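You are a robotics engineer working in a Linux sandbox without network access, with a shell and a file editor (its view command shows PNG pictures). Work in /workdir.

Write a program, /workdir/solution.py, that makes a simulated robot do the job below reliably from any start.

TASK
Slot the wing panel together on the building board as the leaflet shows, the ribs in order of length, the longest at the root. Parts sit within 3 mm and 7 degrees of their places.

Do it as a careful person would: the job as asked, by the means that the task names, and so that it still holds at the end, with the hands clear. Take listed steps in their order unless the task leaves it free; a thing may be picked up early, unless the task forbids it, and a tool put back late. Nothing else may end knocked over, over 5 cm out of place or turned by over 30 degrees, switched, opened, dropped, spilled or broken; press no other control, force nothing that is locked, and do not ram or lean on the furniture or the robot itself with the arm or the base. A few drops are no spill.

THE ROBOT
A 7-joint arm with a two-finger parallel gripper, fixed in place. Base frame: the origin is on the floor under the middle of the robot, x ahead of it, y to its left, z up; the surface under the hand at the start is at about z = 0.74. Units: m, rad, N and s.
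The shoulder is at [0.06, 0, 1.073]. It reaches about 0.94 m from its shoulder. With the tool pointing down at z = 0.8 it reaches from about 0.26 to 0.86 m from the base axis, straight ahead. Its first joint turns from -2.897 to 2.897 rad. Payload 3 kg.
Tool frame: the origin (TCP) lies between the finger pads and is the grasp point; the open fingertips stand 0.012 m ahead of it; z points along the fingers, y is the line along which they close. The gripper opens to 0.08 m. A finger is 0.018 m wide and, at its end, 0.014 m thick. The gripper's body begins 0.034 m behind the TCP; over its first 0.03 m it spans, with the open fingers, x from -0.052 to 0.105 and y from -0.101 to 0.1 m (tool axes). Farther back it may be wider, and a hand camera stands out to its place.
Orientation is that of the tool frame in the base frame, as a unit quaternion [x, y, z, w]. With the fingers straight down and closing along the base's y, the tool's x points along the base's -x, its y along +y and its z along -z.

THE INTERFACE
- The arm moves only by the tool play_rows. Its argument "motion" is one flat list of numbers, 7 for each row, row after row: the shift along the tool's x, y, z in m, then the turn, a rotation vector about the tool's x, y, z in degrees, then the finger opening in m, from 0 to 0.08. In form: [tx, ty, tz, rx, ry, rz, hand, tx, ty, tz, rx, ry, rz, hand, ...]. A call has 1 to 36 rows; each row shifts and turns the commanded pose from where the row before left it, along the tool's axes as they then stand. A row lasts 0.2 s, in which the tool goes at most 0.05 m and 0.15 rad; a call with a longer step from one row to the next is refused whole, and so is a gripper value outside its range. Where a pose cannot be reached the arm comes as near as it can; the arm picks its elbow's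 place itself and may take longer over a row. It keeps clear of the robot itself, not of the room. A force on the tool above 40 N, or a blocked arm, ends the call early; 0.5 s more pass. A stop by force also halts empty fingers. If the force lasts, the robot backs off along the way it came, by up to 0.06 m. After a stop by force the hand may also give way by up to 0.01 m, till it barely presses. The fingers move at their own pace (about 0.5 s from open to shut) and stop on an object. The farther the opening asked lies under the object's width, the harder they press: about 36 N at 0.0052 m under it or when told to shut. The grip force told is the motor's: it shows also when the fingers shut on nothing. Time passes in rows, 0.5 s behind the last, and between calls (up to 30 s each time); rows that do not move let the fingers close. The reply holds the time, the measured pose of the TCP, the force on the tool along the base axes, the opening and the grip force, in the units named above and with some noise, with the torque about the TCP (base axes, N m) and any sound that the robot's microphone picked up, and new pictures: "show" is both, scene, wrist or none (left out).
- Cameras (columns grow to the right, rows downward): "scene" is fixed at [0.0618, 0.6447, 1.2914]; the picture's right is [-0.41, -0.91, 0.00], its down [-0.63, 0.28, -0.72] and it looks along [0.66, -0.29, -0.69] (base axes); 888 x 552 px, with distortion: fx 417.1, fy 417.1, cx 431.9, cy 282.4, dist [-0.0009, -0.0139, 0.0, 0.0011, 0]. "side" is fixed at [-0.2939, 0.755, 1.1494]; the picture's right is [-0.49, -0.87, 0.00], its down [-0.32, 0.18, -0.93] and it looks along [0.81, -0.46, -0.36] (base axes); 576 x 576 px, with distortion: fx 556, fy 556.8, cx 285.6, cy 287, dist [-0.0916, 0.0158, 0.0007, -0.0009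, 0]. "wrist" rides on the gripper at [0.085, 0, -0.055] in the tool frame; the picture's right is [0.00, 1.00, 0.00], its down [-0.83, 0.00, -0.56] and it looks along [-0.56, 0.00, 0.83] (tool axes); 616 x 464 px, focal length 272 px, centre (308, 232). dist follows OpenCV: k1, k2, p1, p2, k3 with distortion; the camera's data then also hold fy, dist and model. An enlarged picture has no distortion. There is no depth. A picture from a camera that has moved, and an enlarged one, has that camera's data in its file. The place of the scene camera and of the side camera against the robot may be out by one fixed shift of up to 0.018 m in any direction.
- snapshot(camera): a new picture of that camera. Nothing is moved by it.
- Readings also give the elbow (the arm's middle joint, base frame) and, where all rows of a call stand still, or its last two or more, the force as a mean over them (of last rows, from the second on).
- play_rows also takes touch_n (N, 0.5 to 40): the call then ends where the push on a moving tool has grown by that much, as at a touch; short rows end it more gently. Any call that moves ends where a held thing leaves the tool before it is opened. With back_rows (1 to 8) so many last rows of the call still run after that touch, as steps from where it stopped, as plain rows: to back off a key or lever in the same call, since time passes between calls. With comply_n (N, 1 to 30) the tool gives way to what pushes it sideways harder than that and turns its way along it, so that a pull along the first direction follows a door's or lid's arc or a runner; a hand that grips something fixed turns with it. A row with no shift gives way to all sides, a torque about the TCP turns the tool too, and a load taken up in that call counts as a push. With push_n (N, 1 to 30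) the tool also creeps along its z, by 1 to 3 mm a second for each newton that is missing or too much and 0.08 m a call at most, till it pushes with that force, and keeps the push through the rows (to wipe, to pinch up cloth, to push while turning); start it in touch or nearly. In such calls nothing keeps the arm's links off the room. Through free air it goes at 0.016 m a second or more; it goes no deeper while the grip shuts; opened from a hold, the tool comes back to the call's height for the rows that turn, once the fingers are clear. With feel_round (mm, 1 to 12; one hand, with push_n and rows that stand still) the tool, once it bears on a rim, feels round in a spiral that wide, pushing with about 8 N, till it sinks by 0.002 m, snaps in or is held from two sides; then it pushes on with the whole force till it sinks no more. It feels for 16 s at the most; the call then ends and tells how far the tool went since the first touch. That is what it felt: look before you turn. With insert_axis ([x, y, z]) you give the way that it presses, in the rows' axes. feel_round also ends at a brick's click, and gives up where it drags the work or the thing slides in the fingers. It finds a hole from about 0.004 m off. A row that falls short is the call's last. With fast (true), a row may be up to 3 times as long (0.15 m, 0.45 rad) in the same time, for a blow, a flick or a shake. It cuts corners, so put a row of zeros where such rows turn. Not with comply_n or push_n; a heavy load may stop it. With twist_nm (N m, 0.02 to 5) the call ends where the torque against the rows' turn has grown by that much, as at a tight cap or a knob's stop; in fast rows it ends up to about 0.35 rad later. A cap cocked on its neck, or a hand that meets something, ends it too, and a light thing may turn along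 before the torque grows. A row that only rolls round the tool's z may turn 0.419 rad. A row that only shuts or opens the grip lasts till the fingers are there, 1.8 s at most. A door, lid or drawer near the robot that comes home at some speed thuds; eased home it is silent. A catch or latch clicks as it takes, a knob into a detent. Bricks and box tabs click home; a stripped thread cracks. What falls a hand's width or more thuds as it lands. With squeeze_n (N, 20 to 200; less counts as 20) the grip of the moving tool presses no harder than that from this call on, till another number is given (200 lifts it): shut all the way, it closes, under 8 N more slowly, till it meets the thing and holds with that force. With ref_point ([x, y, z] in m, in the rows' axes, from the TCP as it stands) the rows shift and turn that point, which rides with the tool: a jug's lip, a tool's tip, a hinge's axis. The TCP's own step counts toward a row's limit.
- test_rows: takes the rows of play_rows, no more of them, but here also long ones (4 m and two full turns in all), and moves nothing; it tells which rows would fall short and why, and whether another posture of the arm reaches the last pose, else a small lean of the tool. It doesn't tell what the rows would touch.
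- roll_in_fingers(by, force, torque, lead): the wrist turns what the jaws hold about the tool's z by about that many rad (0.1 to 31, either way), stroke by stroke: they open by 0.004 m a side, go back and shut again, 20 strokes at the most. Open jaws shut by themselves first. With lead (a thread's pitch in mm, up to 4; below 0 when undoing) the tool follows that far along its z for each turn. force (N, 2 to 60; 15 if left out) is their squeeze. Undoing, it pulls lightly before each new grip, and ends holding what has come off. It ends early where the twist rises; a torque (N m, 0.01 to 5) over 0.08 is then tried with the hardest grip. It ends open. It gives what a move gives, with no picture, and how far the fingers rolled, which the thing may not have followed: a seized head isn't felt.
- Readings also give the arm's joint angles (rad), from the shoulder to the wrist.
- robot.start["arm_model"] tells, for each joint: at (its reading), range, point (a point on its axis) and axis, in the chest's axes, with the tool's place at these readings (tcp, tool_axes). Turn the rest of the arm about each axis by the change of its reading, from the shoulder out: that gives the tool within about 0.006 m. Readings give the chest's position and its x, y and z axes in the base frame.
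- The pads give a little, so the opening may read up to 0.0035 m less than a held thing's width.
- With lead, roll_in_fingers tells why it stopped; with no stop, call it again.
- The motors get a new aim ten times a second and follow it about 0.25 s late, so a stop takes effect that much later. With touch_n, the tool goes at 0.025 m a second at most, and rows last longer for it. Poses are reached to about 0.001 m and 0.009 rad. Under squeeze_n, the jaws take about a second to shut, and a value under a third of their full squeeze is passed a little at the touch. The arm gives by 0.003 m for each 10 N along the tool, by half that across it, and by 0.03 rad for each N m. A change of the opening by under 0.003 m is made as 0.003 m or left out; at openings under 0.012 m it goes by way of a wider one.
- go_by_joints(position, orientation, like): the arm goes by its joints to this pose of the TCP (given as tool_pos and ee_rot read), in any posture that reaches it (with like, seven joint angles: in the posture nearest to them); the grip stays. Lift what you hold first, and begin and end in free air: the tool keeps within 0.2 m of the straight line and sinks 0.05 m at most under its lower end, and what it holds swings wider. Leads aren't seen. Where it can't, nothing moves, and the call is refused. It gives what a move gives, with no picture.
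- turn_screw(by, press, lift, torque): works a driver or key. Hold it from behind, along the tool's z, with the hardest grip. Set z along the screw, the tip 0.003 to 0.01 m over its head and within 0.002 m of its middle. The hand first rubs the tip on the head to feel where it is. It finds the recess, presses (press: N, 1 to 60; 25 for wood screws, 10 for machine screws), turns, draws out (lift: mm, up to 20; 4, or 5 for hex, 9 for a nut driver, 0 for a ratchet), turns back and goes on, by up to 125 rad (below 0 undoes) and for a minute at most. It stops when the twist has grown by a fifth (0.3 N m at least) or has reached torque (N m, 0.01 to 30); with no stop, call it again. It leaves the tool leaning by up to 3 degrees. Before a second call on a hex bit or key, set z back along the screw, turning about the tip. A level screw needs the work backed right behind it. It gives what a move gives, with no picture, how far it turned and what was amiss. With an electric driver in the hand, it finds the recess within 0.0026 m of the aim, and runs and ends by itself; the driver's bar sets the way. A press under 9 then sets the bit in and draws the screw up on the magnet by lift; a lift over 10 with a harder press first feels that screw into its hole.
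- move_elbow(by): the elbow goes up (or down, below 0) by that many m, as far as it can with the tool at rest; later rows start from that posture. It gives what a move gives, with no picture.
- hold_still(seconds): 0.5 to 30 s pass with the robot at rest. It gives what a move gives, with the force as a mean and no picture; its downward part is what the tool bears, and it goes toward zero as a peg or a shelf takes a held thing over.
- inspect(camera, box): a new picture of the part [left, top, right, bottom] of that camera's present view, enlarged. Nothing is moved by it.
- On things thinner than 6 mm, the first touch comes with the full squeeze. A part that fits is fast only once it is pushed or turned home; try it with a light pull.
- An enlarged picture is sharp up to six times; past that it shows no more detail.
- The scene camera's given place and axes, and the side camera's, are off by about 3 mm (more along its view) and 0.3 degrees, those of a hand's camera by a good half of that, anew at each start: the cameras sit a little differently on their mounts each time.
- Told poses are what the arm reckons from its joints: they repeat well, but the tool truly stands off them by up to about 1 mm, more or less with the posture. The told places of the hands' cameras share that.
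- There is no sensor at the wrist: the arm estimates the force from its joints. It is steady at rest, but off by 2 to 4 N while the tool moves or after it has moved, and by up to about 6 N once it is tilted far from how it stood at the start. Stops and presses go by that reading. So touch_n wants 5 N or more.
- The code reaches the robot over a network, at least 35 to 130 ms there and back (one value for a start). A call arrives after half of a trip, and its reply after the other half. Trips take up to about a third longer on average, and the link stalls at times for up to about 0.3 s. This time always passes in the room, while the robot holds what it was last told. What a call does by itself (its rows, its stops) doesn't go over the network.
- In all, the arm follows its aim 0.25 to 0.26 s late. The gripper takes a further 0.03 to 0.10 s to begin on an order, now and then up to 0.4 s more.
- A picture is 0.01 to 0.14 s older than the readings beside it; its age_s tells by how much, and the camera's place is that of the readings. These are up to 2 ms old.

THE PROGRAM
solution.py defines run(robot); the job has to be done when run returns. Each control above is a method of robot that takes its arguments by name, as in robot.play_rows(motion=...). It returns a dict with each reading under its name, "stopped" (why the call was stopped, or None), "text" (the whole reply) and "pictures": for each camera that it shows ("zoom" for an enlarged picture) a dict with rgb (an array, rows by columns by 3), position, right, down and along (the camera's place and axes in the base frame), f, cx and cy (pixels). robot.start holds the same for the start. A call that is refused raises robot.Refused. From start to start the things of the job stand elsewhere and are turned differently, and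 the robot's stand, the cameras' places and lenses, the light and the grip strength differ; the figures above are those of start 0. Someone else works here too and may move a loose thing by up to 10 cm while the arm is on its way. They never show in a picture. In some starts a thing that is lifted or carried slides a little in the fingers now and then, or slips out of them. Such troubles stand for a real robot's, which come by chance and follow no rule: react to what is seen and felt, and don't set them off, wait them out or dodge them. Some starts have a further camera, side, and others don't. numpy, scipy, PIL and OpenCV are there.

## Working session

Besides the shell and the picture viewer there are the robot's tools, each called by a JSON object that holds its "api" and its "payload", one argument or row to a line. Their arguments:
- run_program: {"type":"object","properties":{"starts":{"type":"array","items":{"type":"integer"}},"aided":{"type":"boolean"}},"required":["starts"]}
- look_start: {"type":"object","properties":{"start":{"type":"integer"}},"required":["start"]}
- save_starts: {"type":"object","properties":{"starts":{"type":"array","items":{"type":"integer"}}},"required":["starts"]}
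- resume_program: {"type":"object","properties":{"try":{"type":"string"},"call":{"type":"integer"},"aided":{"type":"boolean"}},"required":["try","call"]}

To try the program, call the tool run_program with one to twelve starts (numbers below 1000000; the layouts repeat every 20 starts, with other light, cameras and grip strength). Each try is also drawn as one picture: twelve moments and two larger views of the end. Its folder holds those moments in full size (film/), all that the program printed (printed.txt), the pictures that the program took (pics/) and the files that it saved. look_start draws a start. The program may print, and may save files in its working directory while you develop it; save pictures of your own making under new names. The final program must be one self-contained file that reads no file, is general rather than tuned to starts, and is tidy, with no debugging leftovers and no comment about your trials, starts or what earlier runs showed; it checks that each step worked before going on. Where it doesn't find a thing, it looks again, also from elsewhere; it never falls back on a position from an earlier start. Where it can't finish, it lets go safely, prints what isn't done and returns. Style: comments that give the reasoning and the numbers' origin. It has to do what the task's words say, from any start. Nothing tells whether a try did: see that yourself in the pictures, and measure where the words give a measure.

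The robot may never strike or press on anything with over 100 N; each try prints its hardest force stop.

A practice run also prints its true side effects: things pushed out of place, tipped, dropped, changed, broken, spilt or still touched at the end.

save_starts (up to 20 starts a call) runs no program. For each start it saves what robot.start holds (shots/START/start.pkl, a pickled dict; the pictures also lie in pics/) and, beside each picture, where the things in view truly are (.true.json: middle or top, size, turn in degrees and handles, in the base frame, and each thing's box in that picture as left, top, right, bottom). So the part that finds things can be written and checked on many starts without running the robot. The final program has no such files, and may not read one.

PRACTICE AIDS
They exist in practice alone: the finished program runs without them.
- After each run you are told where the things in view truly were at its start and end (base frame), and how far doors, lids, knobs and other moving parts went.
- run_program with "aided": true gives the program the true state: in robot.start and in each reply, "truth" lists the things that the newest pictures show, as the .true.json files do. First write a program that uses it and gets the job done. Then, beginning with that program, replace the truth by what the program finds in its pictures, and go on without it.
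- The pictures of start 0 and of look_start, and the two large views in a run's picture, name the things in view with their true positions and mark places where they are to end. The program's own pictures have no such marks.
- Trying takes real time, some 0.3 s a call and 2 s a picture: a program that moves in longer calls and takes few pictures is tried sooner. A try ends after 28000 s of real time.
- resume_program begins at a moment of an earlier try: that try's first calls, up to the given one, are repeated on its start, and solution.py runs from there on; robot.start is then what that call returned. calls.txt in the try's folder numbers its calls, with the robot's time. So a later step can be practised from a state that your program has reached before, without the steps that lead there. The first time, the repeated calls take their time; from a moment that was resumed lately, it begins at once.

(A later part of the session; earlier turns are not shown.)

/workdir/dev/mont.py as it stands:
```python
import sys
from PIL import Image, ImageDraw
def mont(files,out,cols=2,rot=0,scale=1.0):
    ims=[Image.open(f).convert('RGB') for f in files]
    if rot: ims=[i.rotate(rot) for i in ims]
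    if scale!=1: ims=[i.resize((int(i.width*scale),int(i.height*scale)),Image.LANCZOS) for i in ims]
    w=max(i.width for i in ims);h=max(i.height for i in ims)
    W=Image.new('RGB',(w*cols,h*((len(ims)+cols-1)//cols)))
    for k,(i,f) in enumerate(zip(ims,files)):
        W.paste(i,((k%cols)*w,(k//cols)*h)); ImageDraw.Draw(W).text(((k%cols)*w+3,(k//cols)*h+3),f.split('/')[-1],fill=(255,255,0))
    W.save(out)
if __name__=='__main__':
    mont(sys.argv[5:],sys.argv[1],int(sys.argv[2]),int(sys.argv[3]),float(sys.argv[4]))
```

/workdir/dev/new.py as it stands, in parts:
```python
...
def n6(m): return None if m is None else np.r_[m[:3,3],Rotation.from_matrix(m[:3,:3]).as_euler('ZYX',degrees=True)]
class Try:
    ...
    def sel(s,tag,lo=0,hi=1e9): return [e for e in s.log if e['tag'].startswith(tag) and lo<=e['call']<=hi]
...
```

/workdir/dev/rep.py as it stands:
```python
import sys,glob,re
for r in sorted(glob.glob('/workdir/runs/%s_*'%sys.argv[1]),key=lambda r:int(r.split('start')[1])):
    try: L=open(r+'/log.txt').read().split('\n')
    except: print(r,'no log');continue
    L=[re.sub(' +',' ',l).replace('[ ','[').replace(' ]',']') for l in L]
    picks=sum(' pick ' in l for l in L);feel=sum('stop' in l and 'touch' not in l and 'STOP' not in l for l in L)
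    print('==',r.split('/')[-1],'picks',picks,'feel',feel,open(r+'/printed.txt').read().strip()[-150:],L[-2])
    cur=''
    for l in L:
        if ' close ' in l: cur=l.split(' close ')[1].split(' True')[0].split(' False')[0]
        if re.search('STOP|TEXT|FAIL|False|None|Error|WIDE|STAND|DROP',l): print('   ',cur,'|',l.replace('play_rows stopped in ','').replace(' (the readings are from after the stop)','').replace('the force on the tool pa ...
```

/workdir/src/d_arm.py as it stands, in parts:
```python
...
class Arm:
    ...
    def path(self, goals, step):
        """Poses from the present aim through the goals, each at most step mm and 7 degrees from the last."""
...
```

{"api": "run_program", "payload": {
  "starts": [22,23,25,27,34,35,31,33,36,37,38,39]
}}

```text
start 22: the program ran to its end; ended at 174 s after 76 calls; force stops 0; side effects: none; picture: runs/014_start22/film.png
truly, at the start (base frame, m): main spar middle [0.219, 0.671, 0.754], turned 46.0 degrees; low spar middle [0.249, 0.637, 0.755], turned 50.0 degrees; trailing edge middle [0.331, 0.552, 0.752], turned 47.0 degrees; leading edge middle [0.296, 0.585, 0.753], turned 45.0 degrees; carbon spar middle [0.271, 0.61, 0.751], turned 45.0 degrees; wing rib middle [0.649, 0.111, 0.759], turned 45.0 degrees; wing rib middle [0.756, 0.247, 0.759], turned 45.0 degrees; wing rib middle [0.594, 0.154, 0.759], turned 41.0 degrees; wing rib middle [0.779, 0.213, 0.759], turned 45.0 degrees; wing rib middle [0.667, 0.073, 0.759], turned 45.0 degrees; wing rib middle [0.608, 0.127, 0.759], turned 45.0 degrees; wing rib middle [0.715, 0.263, 0.759], turned 45.0 degrees; wing servo middle [0.468, 0.524, 0.755], turned -118.0 degrees; wing servo middle [0.895, 0.225, 0.755], turned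 73.0 degrees; battery deck middle [0.172, 0.709, 0.748], turned -45.0 degrees
truly, at the end (base frame, m): main spar middle [0.219, 0.671, 0.754], turned 46.0 degrees; low spar middle [0.249, 0.637, 0.755], turned 50.0 degrees; trailing edge middle [0.487, 0.395, 0.758], turned 126.0 degrees; leading edge middle [0.296, 0.585, 0.753], turned 45.0 degrees; carbon spar middle [0.271, 0.61, 0.751], turned 45.0 degrees; wing rib middle [0.649, 0.111, 0.759], turned 45.0 degrees; wing rib middle [0.756, 0.247, 0.759], turned 45.0 degrees; wing rib middle [0.594, 0.154, 0.759], turned 41.0 degrees; wing rib middle [0.779, 0.213, 0.759], turned 45.0 degrees; wing rib middle [0.667, 0.073, 0.759], turned 45.0 degrees; wing rib middle [0.608, 0.127, 0.759], turned 45.0 degrees; wing rib middle [0.715, 0.263, 0.759], turned 45.0 degrees; wing servo middle [0.468, 0.524, 0.755], turned -118.0 degrees; wing servo middle [0.895, 0.225, 0.755], turned 73.0 degrees; wing leaflet middle [0.717, 0.56, 0.873], turned -47.0 degrees
Not done: the trailing edge cannot be gripped where it lies

start 23: the program ran to its end; ended at 808 s after 372 calls; force stops 0; side effects: none; picture: runs/014_start23/film.png
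truly, at the start (base frame, m): main spar middle [0.154, 0.682, 0.749], turned 48.0 degrees; low spar middle [0.211, 0.67, 0.755], turned 45.0 degrees; trailing edge middle [0.289, 0.592, 0.752], turned 45.0 degrees; leading edge middle [0.261, 0.62, 0.753], turned 45.0 degrees; carbon spar middle [0.235, 0.646, 0.751], turned 45.0 degrees; wing rib middle [0.613, 0.147, 0.759], turned 45.0 degrees; wing rib middle [0.72, 0.282, 0.759], turned 45.0 degrees; wing rib middle [0.555, 0.184, 0.759], turned 52.0 degrees; wing rib middle [0.744, 0.249, 0.759], turned 45.0 degrees; wing rib middle [0.632, 0.108, 0.759], turned 45.0 degrees; wing rib middle [0.573, 0.162, 0.759], turned 45.0 degrees; wing rib middle [0.68, 0.298, 0.759], turned 45.0 degrees; wing servo middle [0.495, 0.548, 0.755], turned -40.0 degrees; wing servo middle [0.333, 0.278, 0.755], turned 136.0 degrees
truly, at the end (base frame, m): main spar middle [0.38, 0.359, 0.759], turned 135.0 degrees; low spar middle [0.406, 0.385, 0.757], turned 135.0 degrees; trailing edge middle [0.45, 0.429, 0.754], turned 127.0 degrees; leading edge middle [0.354, 0.333, 0.759], turned 135.0 degrees; carbon spar middle [0.38, 0.359, 0.774], turned 135.0 degrees; wing rib middle [0.298, 0.489, 0.763], turned 45.0 degrees; wing rib middle [0.331, 0.452, 0.763], turned 45.0 degrees; wing rib middle [0.364, 0.414, 0.763], turned 45.0 degrees; wing rib middle [0.397, 0.376, 0.763], turned 45.0 degrees; wing rib middle [0.43, 0.338, 0.763], turned 45.0 degrees; wing rib middle [0.463, 0.3, 0.763], turned 45.0 degrees; wing rib middle [0.496, 0.263, 0.763], turned 45.0 degrees; wing servo middle [0.446, 0.319, 0.766], turned -45.0 degrees; wing servo middle [0.34, 0.425, 0.766], turned -44.0 degrees; wing leaflet middle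 [0.693, 0.59, 0.873], turned -47.0 degrees

start 25: the program ran to its end; ended at 1486 s after 463 calls; force stops 0; side effects: none; picture: runs/014_start25/film.png
truly, at the start (base frame, m): main spar middle [0.197, 0.671, 0.749], turned 45.0 degrees; low spar middle [0.236, 0.655, 0.755], turned 44.0 degrees; trailing edge middle [0.355, 0.572, 0.748], turned 38.0 degrees; leading edge middle [0.296, 0.585, 0.753], turned 45.0 degrees; carbon spar middle [0.271, 0.61, 0.751], turned 45.0 degrees; wing rib middle [0.649, 0.111, 0.759], turned 45.0 degrees; wing rib middle [0.756, 0.247, 0.759], turned 45.0 degrees; wing rib middle [0.587, 0.143, 0.759], turned 47.0 degrees; wing rib middle [0.779, 0.213, 0.759], turned 45.0 degrees; wing rib middle [0.667, 0.073, 0.759], turned 45.0 degrees; wing rib middle [0.608, 0.127, 0.759], turned 45.0 degrees; wing rib middle [0.715, 0.263, 0.759], turned 45.0 degrees; wing servo middle [0.556, 0.413, 0.755], turned 44.0 degrees; wing servo middle [0.399, 0.197, 0.755], turned -124.0 degrees; white propeller middle [-0.019, 0.596, 0.747], turned -45.0 degrees; orange propeller middle [0.013, 0.629, 0.747], turned -45.0 degrees
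truly, at the end (base frame, m): main spar middle [0.416, 0.323, 0.759], turned 135.0 degrees; low spar middle [0.441, 0.349, 0.757], turned 135.0 degrees; trailing edge middle [0.485, 0.394, 0.754], turned 127.0 degrees; leading edge middle [0.296, 0.585, 0.753], turned 45.0 degrees; carbon spar middle [0.271, 0.61, 0.751], turned 45.0 degrees; wing rib middle [0.334, 0.454, 0.763], turned 45.0 degrees; wing rib middle [0.367, 0.416, 0.763], turned 45.0 degrees; wing rib middle [0.399, 0.378, 0.763], turned 45.0 degrees; wing rib middle [0.433, 0.34, 0.763], turned 45.0 degrees; wing rib middle [0.667, 0.073, 0.759], turned 45.0 degrees; wing rib middle [0.608, 0.127, 0.759], turned 45.0 degrees; wing rib middle [0.715, 0.263, 0.759], turned 45.0 degrees; wing servo middle [0.556, 0.413, 0.755], turned 44.0 degrees; wing servo middle [0.399, 0.197, 0.755], turned -124.0 degrees; battery deck middle [0.172, 0.709, 0.748], turned -45.0 degrees; wing leaflet middle [0.705, 0.547, 0.873], turned -48.0 degrees
Not done: the rib 5 was not found

start 27: the program ran to its end; ended at 735 s after 342 calls; force stops 0; side effects: none; picture: runs/014_start27/film.png
truly, at the start (base frame, m): main spar middle [0.228, 0.668, 0.755], turned 48.0 degrees; low spar middle [0.282, 0.67, 0.755], turned 45.0 degrees; trailing edge middle [0.36, 0.592, 0.752], turned 45.0 degrees; leading edge middle [0.343, 0.619, 0.753], turned 45.0 degrees; carbon spar middle [0.306, 0.646, 0.751], turned 45.0 degrees; wing rib middle [0.684, 0.147, 0.759], turned 45.0 degrees; wing rib middle [0.791, 0.282, 0.759], turned 45.0 degrees; wing rib middle [0.622, 0.198, 0.759], turned 45.0 degrees; wing rib middle [0.814, 0.249, 0.759], turned 45.0 degrees; wing rib middle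 [0.702, 0.108, 0.759], turned 45.0 degrees; wing rib middle [0.643, 0.162, 0.759], turned 45.0 degrees; wing rib middle [0.75, 0.298, 0.759], turned 45.0 degrees; wing servo middle [0.558, 0.488, 0.755], turned -50.0 degrees; wing servo middle [0.634, 0.434, 0.755], turned 74.0 degrees
truly, at the end (base frame, m): main spar middle [0.451, 0.359, 0.759], turned 135.0 degrees; low spar middle [0.476, 0.385, 0.757], turned 135.0 degrees; trailing edge middle [0.521, 0.43, 0.754], turned 127.0 degrees; leading edge middle [0.425, 0.333, 0.759], turned 135.0 degrees; carbon spar middle [0.451, 0.36, 0.774], turned 135.0 degrees; wing rib middle [0.369, 0.489, 0.763], turned 45.0 degrees; wing rib middle [0.402, 0.452, 0.763], turned 45.0 degrees; wing rib middle [0.435, 0.414, 0.763], turned 45.0 degrees; wing rib middle [0.468, 0.376, 0.763], turned 45.0 degrees; wing rib middle [0.501, 0.338, 0.763], turned 46.0 degrees; wing rib middle [0.533, 0.301, 0.763], turned 44.0 degrees; wing rib middle [0.566, 0.263, 0.763], turned 45.0 degrees; wing servo middle [0.411, 0.425, 0.766], turned -45.0 degrees; wing servo middle [0.517, 0.319, 0.766], turned -45.0 degrees; wing leaflet middle [0.715, 0.609, 0.873], turned -41.0 degrees

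start 34: the program ran to its end; ended at 335 s after 92 calls; force stops 0; side effects: none; picture: runs/014_start34/film.png
truly, at the start (base frame, m): main spar middle [0.189, 0.825, 0.757], turned 45.0 degrees; low spar middle [0.211, 0.811, 0.755], turned 45.0 degrees; trailing edge middle [0.291, 0.739, 0.752], turned 44.0 degrees; leading edge middle [0.261, 0.762, 0.753], turned 45.0 degrees; carbon spar middle [0.238, 0.785, 0.751], turned 48.0 degrees; wing rib middle [0.613, 0.288, 0.759], turned 45.0 degrees; wing rib middle [0.72, 0.423, 0.759], turned 45.0 degrees; wing rib middle [0.545, 0.322, 0.759], turned 46.0 degrees; wing rib middle [0.744, 0.39, 0.759], turned 45.0 degrees; wing rib middle [0.632, 0.25, 0.759], turned 45.0 degrees; wing rib middle [0.573, 0.304, 0.759], turned 45.0 degrees; wing rib middle [0.68, 0.439, 0.759], turned 45.0 degrees; wing servo middle [0.628, 0.556, 0.755], turned -44.0 degrees; wing servo middle [0.459, 0.678, 0.755], turned -104.0 degrees
truly, at the end (base frame, m): main spar middle [0.189, 0.825, 0.757], turned 45.0 degrees; low spar middle [0.211, 0.811, 0.755], turned 45.0 degrees; trailing edge middle [0.45, 0.571, 0.754], turned 127.0 degrees; leading edge middle [0.261, 0.762, 0.753], turned 45.0 degrees; carbon spar middle [0.238, 0.785, 0.751], turned 48.0 degrees; wing rib middle [0.613, 0.288, 0.759], turned 45.0 degrees; wing rib middle [0.72, 0.423, 0.759], turned 45.0 degrees; wing rib middle [0.545, 0.322, 0.759], turned 46.0 degrees; wing rib middle [0.744, 0.39, 0.759], turned 45.0 degrees; wing rib middle [0.632, 0.25, 0.759], turned 45.0 degrees; wing rib middle [0.573, 0.304, 0.759], turned 45.0 degrees; wing rib middle [0.68, 0.439, 0.759], turned 45.0 degrees; wing servo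 middle [0.628, 0.556, 0.755], turned -44.0 degrees; wing servo middle [0.459, 0.678, 0.755], turned -104.0 degrees; blue paint tin middle [0.953, 0.529, 0.767], turned 171.0 degrees
Not done: the brown spar was not found

start 35: the program ran to its end; ended at 711 s after 336 calls; force stops 0; side effects: none; picture: runs/014_start35/film.png
truly, at the start (base frame, m): main spar middle [0.188, 0.693, 0.757], turned 45.0 degrees; low spar middle [0.211, 0.67, 0.755], turned 45.0 degrees; trailing edge middle [0.281, 0.59, 0.752], turned 45.0 degrees; leading edge middle [0.261, 0.62, 0.753], turned 45.0 degrees; carbon spar middle [0.232, 0.639, 0.751], turned 43.0 degrees; wing rib middle [0.613, 0.147, 0.759], turned 45.0 degrees; wing rib middle [0.72, 0.282, 0.759], turned 45.0 degrees; wing rib middle [0.549, 0.178, 0.759], turned 49.0 degrees; wing rib middle [0.744, 0.249, 0.759], turned 45.0 degrees; wing rib middle [0.632, 0.108, 0.759], turned 45.0 degrees; wing rib middle [0.573, 0.162, 0.759], turned 45.0 degrees; wing rib middle [0.68, 0.298, 0.759], turned 45.0 degrees; wing servo middle [0.514, 0.521, 0.755], turned 172.0 degrees; wing servo middle [0.645, 0.069, 0.755], turned 124.0 degrees; wing leaflet middle [0.67, 0.582, 0.873], turned -49.0 degrees
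truly, at the end (base frame, m): main spar middle [0.38, 0.359, 0.759], turned 135.0 degrees; low spar middle [0.406, 0.385, 0.757], turned 135.0 degrees; trailing edge middle [0.45, 0.429, 0.754], turned 127.0 degrees; leading edge middle [0.354, 0.333, 0.759], turned 135.0 degrees; carbon spar middle [0.38, 0.36, 0.774], turned 135.0 degrees; wing rib middle [0.298, 0.489, 0.763], turned 45.0 degrees; wing rib middle [0.331, 0.452, 0.763], turned 45.0 degrees; wing rib middle [0.364, 0.414, 0.763], turned 45.0 degrees; wing rib middle [0.397, 0.376, 0.763], turned 45.0 degrees; wing rib middle [0.43, 0.338, 0.763], turned 46.0 degrees; wing rib middle [0.463, 0.3, 0.763], turned 45.0 degrees; wing rib middle [0.496, 0.263, 0.763], turned 45.0 degrees; wing servo middle [0.447, 0.32, 0.766], turned -45.0 degrees; wing servo middle [0.34, 0.425, 0.766], turned -45.0 degrees; wing leaflet middle [0.67, 0.582, 0.873], turned -49.0 degrees

start 31: the program ran to its end; ended at 706 s after 334 calls; force stops 0; side effects: none; picture: runs/014_start31/film.png
truly, at the start (base frame, m): main spar middle [0.259, 0.693, 0.757], turned 45.0 degrees; low spar middle [0.282, 0.67, 0.755], turned 45.0 degrees; trailing edge middle [0.358, 0.6, 0.752], turned 44.0 degrees; leading edge middle [0.332, 0.62, 0.753], turned 45.0 degrees; carbon spar middle [0.306, 0.646, 0.751], turned 45.0 degrees; wing rib middle [0.684, 0.147, 0.759], turned 45.0 degrees; wing rib middle [0.791, 0.282, 0.759], turned 45.0 degrees; wing rib middle [0.622, 0.198, 0.759], turned 45.0 degrees; wing rib middle [0.814, 0.249, 0.759], turned 45.0 degrees; wing rib middle [0.702, 0.108, 0.759], turned 45.0 degrees; wing rib middle [0.643, 0.162, 0.759], turned 45.0 degrees; wing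 rib middle [0.75, 0.298, 0.759], turned 45.0 degrees; wing servo middle [0.304, 0.803, 0.755], turned -13.0 degrees; wing servo middle [0.712, 0.447, 0.755], turned 131.0 degrees; white propeller middle [0.016, 0.631, 0.747], turned -45.0 degrees; orange propeller middle [0.049, 0.664, 0.747], turned -45.0 degrees
truly, at the end (base frame, m): main spar middle [0.451, 0.36, 0.759], turned 135.0 degrees; low spar middle [0.476, 0.385, 0.757], turned 135.0 degrees; trailing edge middle [0.521, 0.429, 0.754], turned 127.0 degrees; leading edge middle [0.425, 0.333, 0.759], turned 135.0 degrees; carbon spar middle [0.451, 0.359, 0.774], turned 135.0 degrees; wing rib middle [0.369, 0.489, 0.763], turned 45.0 degrees; wing rib middle [0.402, 0.452, 0.763], turned 44.0 degrees; wing rib middle [0.435, 0.414, 0.763], turned 44.0 degrees; wing rib middle [0.468, 0.376, 0.763], turned 45.0 degrees; wing rib middle [0.501, 0.339, 0.763], turned 46.0 degrees; wing rib middle [0.533, 0.301, 0.763], turned 45.0 degrees; wing rib middle [0.567, 0.263, 0.763], turned 45.0 degrees; wing servo middle [0.516, 0.319, 0.766], turned -45.0 degrees; wing servo middle [0.411, 0.426, 0.766], turned -45.0 degrees; wing leaflet middle [0.744, 0.636, 0.873], turned -47.0 degrees

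start 33: the program ran to its end; ended at 718 s after 335 calls; force stops 0; side effects: none; picture: runs/014_start33/film.png
truly, at the start (base frame, m): main spar middle [0.158, 0.697, 0.749], turned 47.0 degrees; low spar middle [0.176, 0.634, 0.755], turned 45.0 degrees; trailing edge middle [0.252, 0.55, 0.752], turned 46.0 degrees; leading edge middle [0.227, 0.583, 0.753], turned 46.0 degrees; carbon spar middle [0.2, 0.61, 0.751], turned 45.0 degrees; wing rib middle [0.578, 0.111, 0.759], turned 45.0 degrees; wing rib middle [0.685, 0.247, 0.759], turned 45.0 degrees; wing rib middle [0.53, 0.151, 0.759], turned 42.0 degrees; wing rib middle [0.708, 0.213, 0.759], turned 45.0 degrees; wing rib middle [0.596, 0.073, 0.759], turned 45.0 degrees; wing rib middle [0.537, 0.127, 0.759], turned 45.0 degrees; wing rib middle [0.644, 0.263, 0.759], turned 45.0 degrees; wing servo middle [0.448, 0.49, 0.755], turned 1.0 degrees; wing servo middle [0.372, 0.557, 0.755], turned 16.0 degrees; wing leaflet middle [0.593, 0.631, 0.873], turned -49.0 degrees
truly, at the end (base frame, m): main spar middle [0.345, 0.323, 0.759], turned 135.0 degrees; low spar middle [0.37, 0.349, 0.757], turned 135.0 degrees; trailing edge middle [0.415, 0.394, 0.754], turned 127.0 degrees; leading edge middle [0.319, 0.298, 0.759], turned 135.0 degrees; carbon spar middle [0.345, 0.324, 0.774], turned 135.0 degrees; wing rib middle [0.263, 0.454, 0.763], turned 45.0 degrees; wing rib middle [0.296, 0.416, 0.763], turned 45.0 degrees; wing rib middle [0.329, 0.378, 0.763], turned 45.0 degrees; wing rib middle [0.362, 0.34, 0.763], turned 45.0 degrees; wing rib middle [0.395, 0.303, 0.763], turned 45.0 degrees; wing rib middle [0.427, 0.265, 0.763], turned 45.0 degrees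; wing rib middle [0.46, 0.227, 0.763], turned 45.0 degrees; wing servo middle [0.305, 0.39, 0.766], turned -45.0 degrees; wing servo middle [0.411, 0.283, 0.766], turned -45.0 degrees; wing leaflet middle [0.593, 0.631, 0.873], turned -49.0 degrees

start 36: the program ran to its end; ended at 740 s after 341 calls; force stops 0; side effects: none; picture: runs/014_start36/film.png
truly, at the start (base frame, m): main spar middle [0.188, 0.622, 0.757], turned 45.0 degrees; low spar middle [0.245, 0.621, 0.755], turned 45.0 degrees; trailing edge middle [0.29, 0.526, 0.752], turned 42.0 degrees; leading edge middle [0.261, 0.549, 0.753], turned 45.0 degrees; carbon spar middle [0.235, 0.575, 0.751], turned 45.0 degrees; wing rib middle [0.613, 0.076, 0.759], turned 45.0 degrees; wing rib middle [0.72, 0.211, 0.759], turned 45.0 degrees; wing rib middle [0.552, 0.127, 0.759], turned 45.0 degrees; wing rib middle [0.744, 0.178, 0.759], turned 45.0 degrees; wing rib middle [0.632, 0.038, 0.759], turned 45.0 degrees; wing rib middle [0.573, 0.092, 0.759], turned 45.0 degrees; wing rib middle [0.68, 0.227, 0.759], turned 45.0 degrees; wing servo middle [0.556, 0.392, 0.755], turned -59.0 degrees; wing servo middle [0.536, 0.46, 0.755], turned -66.0 degrees; wing leaflet middle [0.682, 0.545, 0.873], turned -48.0 degrees
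truly, at the end (base frame, m): main spar middle [0.381, 0.288, 0.759], turned 135.0 degrees; low spar middle [0.406, 0.314, 0.757], turned 135.0 degrees; trailing edge middle [0.45, 0.358, 0.754], turned 127.0 degrees; leading edge middle [0.354, 0.262, 0.759], turned 135.0 degrees; carbon spar middle [0.381, 0.289, 0.774], turned 135.0 degrees; wing rib middle [0.298, 0.419, 0.763], turned 45.0 degrees; wing rib middle [0.332, 0.381, 0.763], turned 45.0 degrees; wing rib middle [0.364, 0.343, 0.763], turned 46.0 degrees; wing rib middle [0.397, 0.305, 0.763], turned 46.0 degrees; wing rib middle [0.43, 0.268, 0.763], turned 45.0 degrees; wing rib middle [0.463, 0.23, 0.763], turned 45.0 degrees; wing rib middle [0.496, 0.192, 0.763], turned 45.0 degrees; wing servo middle [0.34, 0.355, 0.766], turned -45.0 degrees; wing servo middle [0.446, 0.248, 0.766], turned -45.0 degrees; wing leaflet middle [0.682, 0.545, 0.873], turned -48.0 degrees

start 37: the program ran to its end; ended at 739 s after 341 calls; force stops 0; side effects: none; picture: runs/014_start37/film.png
truly, at the start (base frame, m): main spar middle [0.223, 0.658, 0.757], turned 45.0 degrees; low spar middle [0.25, 0.624, 0.755], turned 45.0 degrees; trailing edge middle [0.306, 0.533, 0.752], turned 49.0 degrees; leading edge middle [0.296, 0.585, 0.753], turned 45.0 degrees; carbon spar middle [0.271, 0.61, 0.751], turned 45.0 degrees; wing rib middle [0.649, 0.111, 0.759], turned 45.0 degrees; wing rib middle [0.756, 0.247, 0.759], turned 45.0 degrees; wing rib middle [0.587, 0.163, 0.759], turned 45.0 degrees; wing rib middle [0.779, 0.213, 0.759], turned 45.0 degrees; wing rib middle [0.667, 0.073, 0.759], turned 45.0 degrees; wing rib middle [0.608, 0.127, 0.759], turned 45.0 degrees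; wing rib middle [0.715, 0.263, 0.759], turned 45.0 degrees; wing servo middle [0.529, 0.469, 0.755], turned -125.0 degrees; wing servo middle [0.833, 0.19, 0.755], turned -60.0 degrees; wing leaflet middle [0.666, 0.571, 0.873], turned -45.0 degrees
truly, at the end (base frame, m): main spar middle [0.416, 0.324, 0.759], turned 135.0 degrees; low spar middle [0.441, 0.349, 0.757], turned 135.0 degrees; trailing edge middle [0.485, 0.394, 0.754], turned 127.0 degrees; leading edge middle [0.39, 0.299, 0.759], turned 135.0 degrees; carbon spar middle [0.417, 0.323, 0.774], turned 135.0 degrees; wing rib middle [0.334, 0.454, 0.763], turned 45.0 degrees; wing rib middle [0.367, 0.416, 0.763], turned 45.0 degrees; wing rib middle [0.4, 0.379, 0.763], turned 45.0 degrees; wing rib middle [0.433, 0.341, 0.763], turned 45.0 degrees; wing rib middle [0.466, 0.303, 0.763], turned 45.0 degrees; wing rib middle [0.498, 0.265, 0.763], turned 45.0 degrees; wing rib middle [0.532, 0.227, 0.763], turned 45.0 degrees; wing servo middle [0.482, 0.283, 0.766], turned -45.0 degrees; wing servo middle [0.375, 0.39, 0.766], turned -45.0 degrees; wing leaflet middle [0.666, 0.571, 0.873], turned -45.0 degrees

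start 38: the program ran to its end; ended at 717 s after 337 calls; force stops 0; side effects: none; picture: runs/014_start38/film.png
truly, at the start (base frame, m): main spar middle [0.297, 0.643, 0.757], turned 45.0 degrees; low spar middle [0.282, 0.599, 0.755], turned 45.0 degrees; trailing edge middle [0.333, 0.499, 0.752], turned 46.0 degrees; leading edge middle [0.332, 0.549, 0.753], turned 45.0 degrees; carbon spar middle [0.31, 0.572, 0.751], turned 48.0 degrees; wing rib middle [0.684, 0.076, 0.759], turned 45.0 degrees; wing rib middle [0.791, 0.211, 0.759], turned 45.0 degrees; wing rib middle [0.624, 0.105, 0.759], turned 44.0 degrees; wing rib middle [0.814, 0.178, 0.759], turned 45.0 degrees; wing rib middle [0.702, 0.038, 0.759], turned 45.0 degrees; wing rib middle [0.643, 0.092, 0.759], turned 45.0 degrees; wing rib middle [0.75, 0.227, 0.759], turned 45.0 degrees; wing servo middle [0.539, 0.443, 0.755], turned 157.0 degrees; wing servo middle [0.631, 0.395, 0.755], turned -174.0 degrees
truly, at the end (base frame, m): main spar middle [0.452, 0.288, 0.759], turned 135.0 degrees; low spar middle [0.477, 0.314, 0.757], turned 135.0 degrees; trailing edge middle [0.521, 0.359, 0.754], turned 127.0 degrees; leading edge middle [0.425, 0.263, 0.759], turned 135.0 degrees; carbon spar middle [0.452, 0.289, 0.774], turned 135.0 degrees; wing rib middle [0.37, 0.419, 0.763], turned 45.0 degrees; wing rib middle [0.403, 0.381, 0.763], turned 45.0 degrees; wing rib middle [0.436, 0.343, 0.763], turned 45.0 degrees; wing rib middle [0.468, 0.306, 0.763], turned 45.0 degrees; wing rib middle [0.501, 0.268, 0.763], turned 45.0 degrees; wing rib middle [0.534, 0.23, 0.763], turned 45.0 degrees; wing rib middle [0.567, 0.192, 0.763], turned 45.0 degrees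; wing servo middle [0.412, 0.355, 0.766], turned -45.0 degrees; wing servo middle [0.517, 0.248, 0.766], turned -44.0 degrees; wing leaflet middle [0.724, 0.528, 0.873], turned -49.0 degrees

start 39: the program ran to its end; ended at 754 s after 362 calls; force stops 0; side effects: none; picture: runs/014_start39/film.png
truly, at the start (base frame, m): main spar middle [0.17, 0.757, 0.754], turned 48.0 degrees; low spar middle [0.176, 0.705, 0.755], turned 45.0 degrees; trailing edge middle [0.228, 0.595, 0.752], turned 41.0 degrees; leading edge middle [0.226, 0.655, 0.753], turned 45.0 degrees; carbon spar middle [0.2, 0.681, 0.751], turned 45.0 degrees; wing rib middle [0.578, 0.182, 0.759], turned 45.0 degrees; wing rib middle [0.685, 0.317, 0.759], turned 45.0 degrees; wing rib middle [0.523, 0.211, 0.759], turned 45.0 degrees; wing rib middle [0.708, 0.284, 0.759], turned 45.0 degrees; wing rib middle [0.596, 0.144, 0.759], turned 45.0 degrees; wing rib middle [0.537, 0.198, 0.759], turned 45.0 degrees; wing rib middle [0.644, 0.333, 0.759], turned 45.0 degrees; wing servo middle [0.435, 0.585, 0.755], turned 107.0 degrees; wing servo middle [0.526, 0.504, 0.755], turned 18.0 degrees
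truly, at the end (base frame, m): main spar middle [0.345, 0.395, 0.759], turned 135.0 degrees; low spar middle [0.371, 0.421, 0.757], turned 135.0 degrees; trailing edge middle [0.414, 0.465, 0.754], turned 127.0 degrees; leading edge middle [0.32, 0.369, 0.759], turned 135.0 degrees; carbon spar middle [0.346, 0.395, 0.774], turned 135.0 degrees; wing rib middle [0.263, 0.526, 0.763], turned 45.0 degrees; wing rib middle [0.296, 0.488, 0.763], turned 45.0 degrees; wing rib middle [0.329, 0.45, 0.763], turned 45.0 degrees; wing rib middle [0.362, 0.412, 0.763], turned 45.0 degrees; wing rib middle [0.395, 0.374, 0.763], turned 45.0 degrees; wing rib middle [0.428, 0.337, 0.763], turned 45.0 degrees; wing rib middle [0.461, 0.299, 0.763], turned 45.0 degrees; wing servo middle [0.41, 0.355, 0.766], turned -45.0 degrees; wing servo middle [0.305, 0.461, 0.766], turned -45.0 degrees; wing leaflet middle [0.652, 0.639, 0.873], turned -48.0 degrees
```

```bash
cd /workdir && python3 dev/rep.py 014 | awk '/^==/{n=0} n++<9' | cut -c1-190; tail -12 runs/014_start22/log.txt | cut -c1-200
```

```text
== 014_start22 picks 1 feel 0 Not done: the trailing edge cannot be gripped where it lies  174.1 c76 END cpu 34
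    trailing edge |  151.3 c66 close trailing edge False 71 [4.2 101. 5. 171.6 -0.5 -2.3] 71 71 68 was [0.4 99.1 0.3 172.2 -0.2 -0.2] t0.7
    trailing edge |  174.1 c76 WIDE trailing edge [0.4 99.1] 55 107 t5.5
    trailing edge |  174.1 c76 plan None t0.0
    trailing edge |  174.1 c76 plan None t0.0
    trailing edge |  174.1 c76 STAND trailing edge False
    trailing edge |  174.1 c76 plan None t0.0
== 014_start23 picks 16 feel 0   807.4 c372 END cpu 53
== 014_start25 picks 7 feel 0 Not done: the rib 5 was not found 1485.8 c463 END cpu 632
     |  brown spar None 
     |  rib 2 None 
     |  rib 7 None ['59'] 
    trailing edge |  153.5 c69 WIDE brown spar [0. 40.] 190.0 0 t32.7
    trailing edge |  192.8 c74 WIDE brown spar [0. -95.] 200.0 0 t30.2
    trailing edge |  234.0 c80 WIDE brown spar [0. 215.] 200.0 0 t29.0
    brown spar |  314.6 c92 WIDE brown spar [-320. 95.] 205.0 80 t35.4
    rib 1 |  399.2 c132 close rib 1 False 72 [315.1 -19.9 -4.2 90. 0.1 0.5] 72 was [315.4 -19.8 -4.2 90. 0.2 0.2] t0.8
== 014_start27 picks 14 feel 3   735.4 c342 END cpu 52
== 014_start31 picks 14 feel 0   705.9 c334 END cpu 53
== 014_start33 picks 14 feel 1   718.2 c335 END cpu 50
== 014_start34 picks 1 feel 0 Not done: the brown spar was not found  335.0 c92 END cpu 205
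     |  brown spar None 
    trailing edge |  147.6 c68 WIDE brown spar [0. 40.] 190.0 0 t31.7
    trailing edge |  186.3 c72 WIDE brown spar [0. -95.] 200.0 0 t28.5
    trailing edge |  225.1 c78 WIDE brown spar [0. 215.] 200.0 0 t27.4
    trailing edge |  258.0 c82 WIDE brown spar [-320. 95.] 205.0 0 t35.4
    trailing edge |  299.6 c87 WIDE brown spar [315. -10.] 120.0 0 t27.5
    trailing edge |  335.0 c92 WIDE brown spar [315. 195.] 100.0 0 t26.1
== 014_start35 picks 14 feel 0   711.1 c336 END cpu 46
== 014_start36 picks 14 feel 0   739.8 c341 END cpu 53
== 014_start37 picks 14 feel 1   739.1 c341 END cpu 50
== 014_start38 picks 14 feel 0   716.7 c337 END cpu 53
== 014_start39 picks 15 feel 1   754.4 c362 END cpu 57
    servo 1 |  541.4 c261 STOP row 4: the held thing left the tool [25.7 164.5 72.3] [1.9 1.6 -0.7] w0.0
    servo 1 |  569.5 c273 WIDE servo 1 [24.5 165.7] 55 109 t4.8
 120.6 c51   plan [-0.   0.  12.5  0.  -0. ] 16.0 [  0.   98.8   0.  172. ] t0.0
 128.5 c55   pick [-221.1  100.6   -1.5   91.8   -0.    -0.1] w14.9 [-0.  -0.2  0.7]
 134.1 c59    stop play_rows stopped in row 10: touch [ 0.6 99.1 13.5] [0.4 1.5 1.9] w15.0
 137.0 c59   seat [0.4 0.3 0.3] [0.4 1.5 1.9]
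 151.3 c66 close trailing edge False 71 [  4.2 101.    5.  171.6  -0.5  -2.3] 71 71 68 was [  0.4  99.1   0.3 172.2  -0.2  -0.2] t0.7
 174.1 c76 close trailing edge True 107 [ -0.3  97.    7.4 171.2  -0.1  89.5] 107 96 93 was [ -0.7  97.1   7.  171.2  -0.   89.4] t0.6
 174.1 c76 WIDE trailing edge [ 0.4 99.1] 55 107 t5.5
 174.1 c76   plan None t0.0
 174.1 c76   plan None t0.0
 174.1 c76 STAND trailing edge False
 174.1 c76   plan None t0.0
 174.1 c76 END cpu 34
```

```bash
cd /workdir && sed -n 52,66p runs/014_start22/calls.txt | cut -c1-260; ls runs/014_start22/film; python3 - <<'E'
import sys;sys.path.insert(0,'/workdir/dev')
from new import *
t=Try('014_22');F=[e['file'] for e in t.log if e['call']>=50][:6];print(F)
mont([F[1],F[2],F[3],F[-1]],'/tmp/a.png',2,0,1)
E
```

```text
52 124.9 s play_rows
53 125.0 s snapshot
54 127.1 s play_rows
55 128.5 s play_rows
56 129.6 s play_rows
57 133.4 s play_rows
58 134.1 s play_rows
59 137.0 s play_rows
60 138.3 s play_rows
61 139.9 s play_rows
62 144.1 s play_rows
63 144.9 s move_elbow
64 144.9 s inspect
65 151.3 s play_rows
66 151.4 s inspect
00_0s.png
01_14s.png
02_28s.png
03_43s.png
04_61s.png
05_73s.png
06_83s.png
07_102s.png
08_120s.png
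09_134s.png
10_153s.png
11_174s.png
['/workdir/runs/014_start22/pics/066_zoom.png', '/workdir/runs/014_start22/pics/068_wrist.png', '/workdir/runs/014_start22/pics/082_zoom.png', '/workdir/runs/014_start22/pics/084_zoom.png', '/workdir/runs/014_start22/pics/087_zoom.png', '/workdir/runs/014_start22/pics/090_zoom.png']
```

View /tmp/a.png

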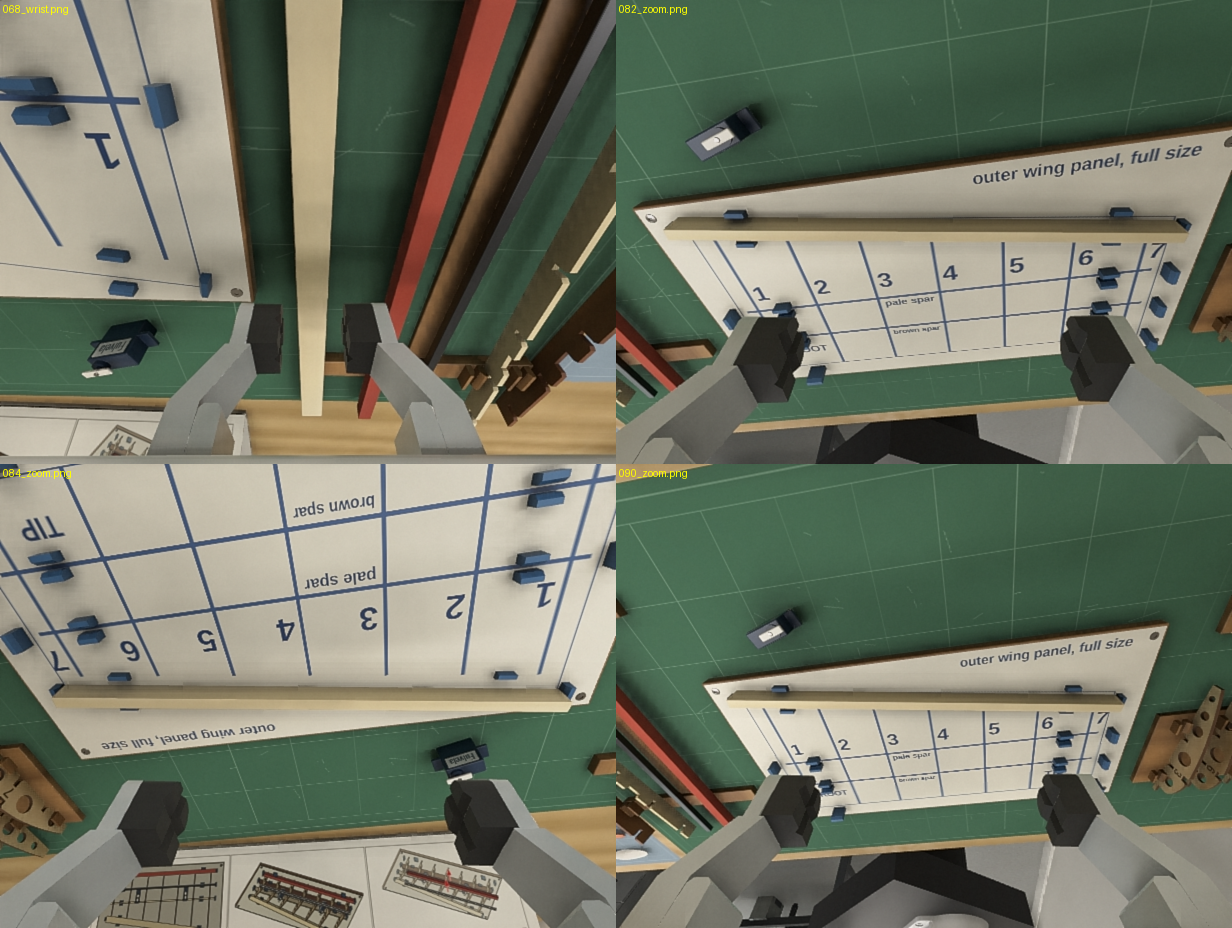

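```bash
cd /workdir && cat > solution.py <<'E'
import numpy as np
def run(robot):
    def te(r):
        return [(np.round(t['centre'],4).tolist(),t.get('tilt')) for t in r.get('truth',[]) if t['name']=='trailing edge']
    r=robot.start;print(r['tool_pos'],r['grip_width'],r['force'])
    print(te(robot.snapshot(camera='wrist')))
    r=robot.play_rows(motion=[0,0,0,0,0,0,.02]*3,show='wrist');print(r['tool_pos'],r['grip_width'],r['force'],te(r))
    for k in range(3):
        r=robot.play_rows(motion=[0,0,-.0125,0,0,0,.02]*(1 if k<2 else 3),show='wrist');print(r['tool_pos'],r['grip_width'],r['force'],te(r))
E
```

```text
(no output)
```

{"api": "resume_program", "payload": {
  "try": "014_start22",
  "call": 59,
  "aided": true
}}

```text
start 22: the program ran to its end; ended at 141 s after 5 calls; force stops 0; side effects: none; picture: runs/015_start22/film.png
truly, at the start (base frame, m): main spar middle [0.219, 0.671, 0.754], turned 46.0 degrees; low spar middle [0.249, 0.637, 0.755], turned 50.0 degrees; trailing edge middle [0.331, 0.552, 0.752], turned 47.0 degrees; leading edge middle [0.296, 0.585, 0.753], turned 45.0 degrees; carbon spar middle [0.271, 0.61, 0.751], turned 45.0 degrees; wing rib middle [0.649, 0.111, 0.759], turned 45.0 degrees; wing rib middle [0.756, 0.247, 0.759], turned 45.0 degrees; wing rib middle [0.594, 0.154, 0.759], turned 41.0 degrees; wing rib middle [0.779, 0.213, 0.759], turned 45.0 degrees; wing rib middle [0.667, 0.073, 0.759], turned 45.0 degrees; wing rib middle [0.608, 0.127, 0.759], turned 45.0 degrees; wing rib middle [0.715, 0.263, 0.759], turned 45.0 degrees; wing servo middle [0.468, 0.524, 0.755], turned -118.0 degrees; wing servo middle [0.895, 0.225, 0.755], turned 73.0 degrees; battery deck middle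 [0.172, 0.709, 0.748], turned -45.0 degrees
truly, at the end (base frame, m): main spar middle [0.219, 0.671, 0.754], turned 46.0 degrees; low spar middle [0.249, 0.637, 0.755], turned 50.0 degrees; trailing edge middle [0.487, 0.395, 0.758], turned 126.0 degrees; leading edge middle [0.296, 0.585, 0.753], turned 45.0 degrees; carbon spar middle [0.271, 0.61, 0.751], turned 45.0 degrees; wing rib middle [0.649, 0.111, 0.759], turned 45.0 degrees; wing rib middle [0.756, 0.247, 0.759], turned 45.0 degrees; wing rib middle [0.594, 0.154, 0.759], turned 41.0 degrees; wing rib middle [0.779, 0.213, 0.759], turned 45.0 degrees; wing rib middle [0.667, 0.073, 0.759], turned 45.0 degrees; wing rib middle [0.608, 0.127, 0.759], turned 45.0 degrees; wing rib middle [0.715, 0.263, 0.759], turned 45.0 degrees; wing servo middle [0.468, 0.524, 0.755], turned -118.0 degrees; wing servo middle [0.895, 0.225, 0.755], turned 73.0 degrees; wing leaflet middle [0.717, 0.56, 0.873], turned -47.0 degrees
[0.4865, 0.3929, 0.764] 0.015 [0.4, 1.5, 1.9]
[([0.485, 0.394, 0.754], 2)]
[0.4865, 0.3929, 0.7639] 0.0199 [0.3, 1.4, 1.0] [([0.487, 0.395, 0.758], 90)]
[0.4862, 0.393, 0.776] 0.0199 [1.0, 1.4, -0.7] [([0.487, 0.395, 0.758], 90)]
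[0.4864, 0.3929, 0.7892] 0.0199 [1.1, 0.4, -2.0] [([0.487, 0.395, 0.758], 90)]
[0.4862, 0.3932, 0.8268] 0.0199 [1.1, 0.2, -0.3] [([0.487, 0.395, 0.758], 90)]
```

```bash
cd /workdir && cat > solution.py <<'E'
import numpy as np
def run(robot):
    def te(r):
        return [(np.round(t['centre'],4).tolist(),t.get('tilt')) for t in r.get('truth',[]) if t['name']=='trailing edge']
    def do(m,**k):
        r=robot.play_rows(motion=m,show='wrist',**k);print(r['tool_pos'][2],r['grip_width'],r['gripper_force'],r['force'],te(r))
    do([0,0,-.001,0,0,0,0])
    do([0,0,0,0,0,0,.02]*3)
    for k in range(5):
        do([0,0,0,0,0,0,0]*3)
        robot.play_rows(motion=[0,0,-.003,0,0,0,0])
        do([0,0,.003,0,0,0,0]*2,touch_n=8)
        do([0,0,0,0,0,0,.02]*3)
E
```

```text
(no output)
```

{"api": "resume_program", "payload": {
  "try": "014_start22",
  "call": 59,
  "aided": true
}}

```text
start 22: the program ran to its end; ended at 162 s after 22 calls; force stops 0; side effects: none; picture: runs/016_start22/film.png
truly, at the start (base frame, m): main spar middle [0.219, 0.671, 0.754], turned 46.0 degrees; low spar middle [0.249, 0.637, 0.755], turned 50.0 degrees; trailing edge middle [0.331, 0.552, 0.752], turned 47.0 degrees; leading edge middle [0.296, 0.585, 0.753], turned 45.0 degrees; carbon spar middle [0.271, 0.61, 0.751], turned 45.0 degrees; wing rib middle [0.649, 0.111, 0.759], turned 45.0 degrees; wing rib middle [0.756, 0.247, 0.759], turned 45.0 degrees; wing rib middle [0.594, 0.154, 0.759], turned 41.0 degrees; wing rib middle [0.779, 0.213, 0.759], turned 45.0 degrees; wing rib middle [0.667, 0.073, 0.759], turned 45.0 degrees; wing rib middle [0.608, 0.127, 0.759], turned 45.0 degrees; wing rib middle [0.715, 0.263, 0.759], turned 45.0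 degrees; wing servo middle [0.468, 0.524, 0.755], turned -118.0 degrees; wing servo middle [0.895, 0.225, 0.755], turned 73.0 degrees; battery deck middle [0.172, 0.709, 0.748], turned -45.0 degrees
truly, at the end (base frame, m): main spar middle [0.219, 0.671, 0.754], turned 46.0 degrees; low spar middle [0.249, 0.637, 0.755], turned 50.0 degrees; trailing edge middle [0.485, 0.394, 0.754], turned 127.0 degrees; leading edge middle [0.296, 0.585, 0.753], turned 45.0 degrees; carbon spar middle [0.271, 0.61, 0.751], turned 45.0 degrees; wing rib middle [0.649, 0.111, 0.759], turned 45.0 degrees; wing rib middle [0.756, 0.247, 0.759], turned 45.0 degrees; wing rib middle [0.594, 0.154, 0.759], turned 41.0 degrees; wing rib middle [0.779, 0.213, 0.759], turned 45.0 degrees; wing rib middle [0.667, 0.073, 0.759], turned 45.0 degrees; wing rib middle [0.608, 0.127, 0.759], turned 45.0 degrees; wing rib middle [0.715, 0.263, 0.759], turned 45.0 degrees; wing servo middle [0.468, 0.524, 0.755], turned -118.0 degrees; wing servo middle [0.895, 0.225, 0.755], turned 73.0 degrees; wing leaflet middle [0.717, 0.56, 0.873], turned -47.0 degrees; battery deck middle [0.172, 0.709, 0.748], turned -45.0 degrees
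0.7651 0.015 34.1 [0.6, 1.3, 0.1] [([0.486, 0.394, 0.755], 2)]
0.7649 0.0199 0.0 [0.5, 1.5, 0.6] [([0.485, 0.394, 0.754], 0)]
0.7648 0.0149 33.9 [0.2, 1.4, 0.0] [([0.486, 0.394, 0.754], 0)]
0.7647 0.0149 33.9 [0.6, 1.6, 0.1] [([0.486, 0.394, 0.754], 0)]
0.7647 0.0198 0.0 [0.7, 1.5, 0.3] [([0.486, 0.394, 0.754], 0)]
0.7647 0.0149 33.4 [0.8, 1.6, 0.3] [([0.486, 0.394, 0.754], 0)]
0.7647 0.0149 34.2 [0.9, 1.2, 1.3] [([0.485, 0.394, 0.754], 0)]
0.7647 0.0198 0.1 [1.3, 1.2, 0.7] [([0.485, 0.394, 0.754], 0)]
0.7647 0.0149 34.2 [1.3, 1.3, 0.5] [([0.485, 0.394, 0.754], 0)]
0.7646 0.0149 33.9 [0.3, 0.7, 0.9] [([0.485, 0.394, 0.754], 0)]
0.7646 0.0198 0.0 [0.6, 1.0, 0.1] [([0.485, 0.394, 0.754], 0)]
0.7646 0.0149 34.6 [0.5, 1.0, -0.1] [([0.485, 0.394, 0.754], 0)]
0.7647 0.0149 33.8 [0.7, 1.6, 1.0] [([0.485, 0.394, 0.754], 0)]
0.7647 0.0198 0.1 [1.1, 1.6, 0.2] [([0.485, 0.394, 0.754], 0)]
0.7647 0.0149 34.1 [1.0, 1.4, 0.1] [([0.485, 0.394, 0.754], 0)]
0.7647 0.0149 33.7 [0.6, 1.0, 0.5] [([0.485, 0.394, 0.754], 0)]
0.7647 0.0198 0.1 [1.0, 1.5, -0.8] [([0.485, 0.394, 0.754], 0)]
```

```bash
cd /workdir && grep -E "close|cal |WIDE" runs/014_start25/log.txt | cut -c1-130 | awk 'NR<30'; grep -E "cal |shoulder" runs/014_start34/log.txt; python3 - <<'E'
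import sys;sys.path.insert(0,'/workdir/dev')
from new import *
t=Try('014_34');F=[e['file'] for e in t.sel('survey')][:2]
for e in t.sel('survey')[:2]: print(n6(np.array(e['at'])))
t=Try('014_25');F+=[e['file'] for e in t.sel('look_closely:rib 1')][:2]
mont(F,'/tmp/a.png',2,0,1)
E
```

```text
   4.5 c2 cal 1 [415.  324.5 748.4 -45.1   0.    0. ] 262 [-0.   0.  -0.  -0.  -0.1 -0. ] [119.  116.5 105. ] t0.1
  30.8 c18 cal 8 [415.5 323.8 749.8 -45.    0.    0. ] 1733 [-0.2 -0.1 -1.1 -0.1 -0.1 -0.1] [118.  114.  100.5] t0.6
 113.0 c49 close trailing edge True 104 [-217.9  132.2   -5.9   83.1    1.5   -0.1] 104 94 92 was [-217.7  132.5   -5.9   83.1    
 144.7 c65 close trailing edge True 87 [  0.1  99.1  -0.3 171.9  -0.   -0.7] 87 79 76 was [  0.6  99.2  -0.6 171.9   0.1  -0.1] t0
 153.5 c69 WIDE brown spar [ 0. 40.] 190.0 0 t32.7
 192.8 c74 WIDE brown spar [  0. -95.] 200.0 0 t30.2
 234.0 c80 WIDE brown spar [  0. 215.] 200.0 0 t29.0
 314.6 c92 close brown spar True 80 [-399.8   91.1  -10.5   90.1   -0.     0.7] 80 62 52 was [-400.1   90.8  -10.    90.1    0.   
 314.6 c92 WIDE brown spar [-320.   95.] 205.0 80 t35.4
 344.9 c106 close brown spar True 77 [  -0.1    0.2   -0.6 -179.8   -0.1   -0.8] 77 64 59 was [  -0.1    0.4    0.3 -179.8   -0.3 
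 356.2 c111 close pale spar True 81 [-362.   107.    -2.2   89.3    0.     1.4] 81 66 62 was [-362.   107.2   -2.1   89.3   -0.   
 387.4 c127 close pale spar True 68 [ -0.5  35.7  -0.5 180.   -0.1  -0.3] 68 55 was [  0.1  35.9   0.3 180.    0.2  -0.2] t0.8
 399.2 c132 close rib 1 False 72 [315.1 -19.9  -4.2  90.    0.1   0.5] 72 was [315.4 -19.8  -4.2  90.    0.2   0.2] t0.8
 408.6 c137 WIDE rib 1 [315.5  14.6] 55 0 t6.1
 422.6 c141 WIDE rib 1 [315.5  14.6] 110 0 t21.4
 451.9 c145 WIDE rib 1 [315. -10.] 120.0 0 t20.9
 501.6 c160 close rib 1 True 89 [-149.9    1.    -0.4   90.     0.1    0.2] 89 was [-149.6    1.2   -0.2   90.    -0.2   -0.1] t0.
 512.3 c164 WIDE rib 2 [ 0. 40.] 190.0 0 t19.7
 541.3 c169 WIDE rib 2 [  0. -95.] 200.0 0 t18.4
 570.9 c175 WIDE rib 2 [  0. 215.] 200.0 0 t17.8
 600.0 c181 WIDE rib 2 [-320.   95.] 205.0 0 t24.1
 634.7 c185 WIDE rib 2 [315. -10.] 120.0 0 t17.7
 690.3 c196 close rib 2 False 76 [295.3 155.2  -4.3  90.    0.1   0.3] 76 was [295.1 155.2  -3.9  90.    0.2   0.3] t0.7
 690.3 c196 WIDE rib 2 [315. 195.] 100.0 76 t19.0
 709.8 c206 close rib 2 False 71 [295.2 155.2  -4.1  90.    0.1   0.4] 71 was [295.3 155.2  -4.3  90.    0.1   0.3] t0.7
 734.5 c218 close rib 2 False 63 [295.1 155.1  -4.1  89.9   0.2   0.6] 63 was [294.2 155.3  -2.6  89.2   1.2   0.6] t0.7
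 734.5 c218 WIDE rib 2 [295.4 186. ] 55 63 t5.8
 744.2 c223 WIDE rib 2 [295.4 186. ] 110 0 t18.6
 798.3 c234 close rib 2 False 71 [295.2 155.2  -4.2  90.    0.1   0.4] 71 56 was [293.9 155.2  -1.9  90.1   0.   -0.3] t0.8
   3.9 c2 cal 1 [378.6 499.7 752.5 -45.1   0.    0. ] 266 [ 0.  -0.   0.   0.   0.  -0.1] [220. 210. 191.] t0.1
  26.4 c16 cal 7 [380.  500.9 750.  -45.    0.    0. ] 1488 [ 0.1 -0.3  3.1 -0.1 -0.  -0.1] [214.  204.  180.5] t0.5
  29.3 c18 leaflet [-59.  303.8 -10.   -2.4   0.  -26. ] shoulder [ 128.3 -580.5  323. ]
[-164.1    4.7  410.7 -119.7    0.   145.7]
[-109.5   94.8  308.1  -90.1   -0.   145.7]
```

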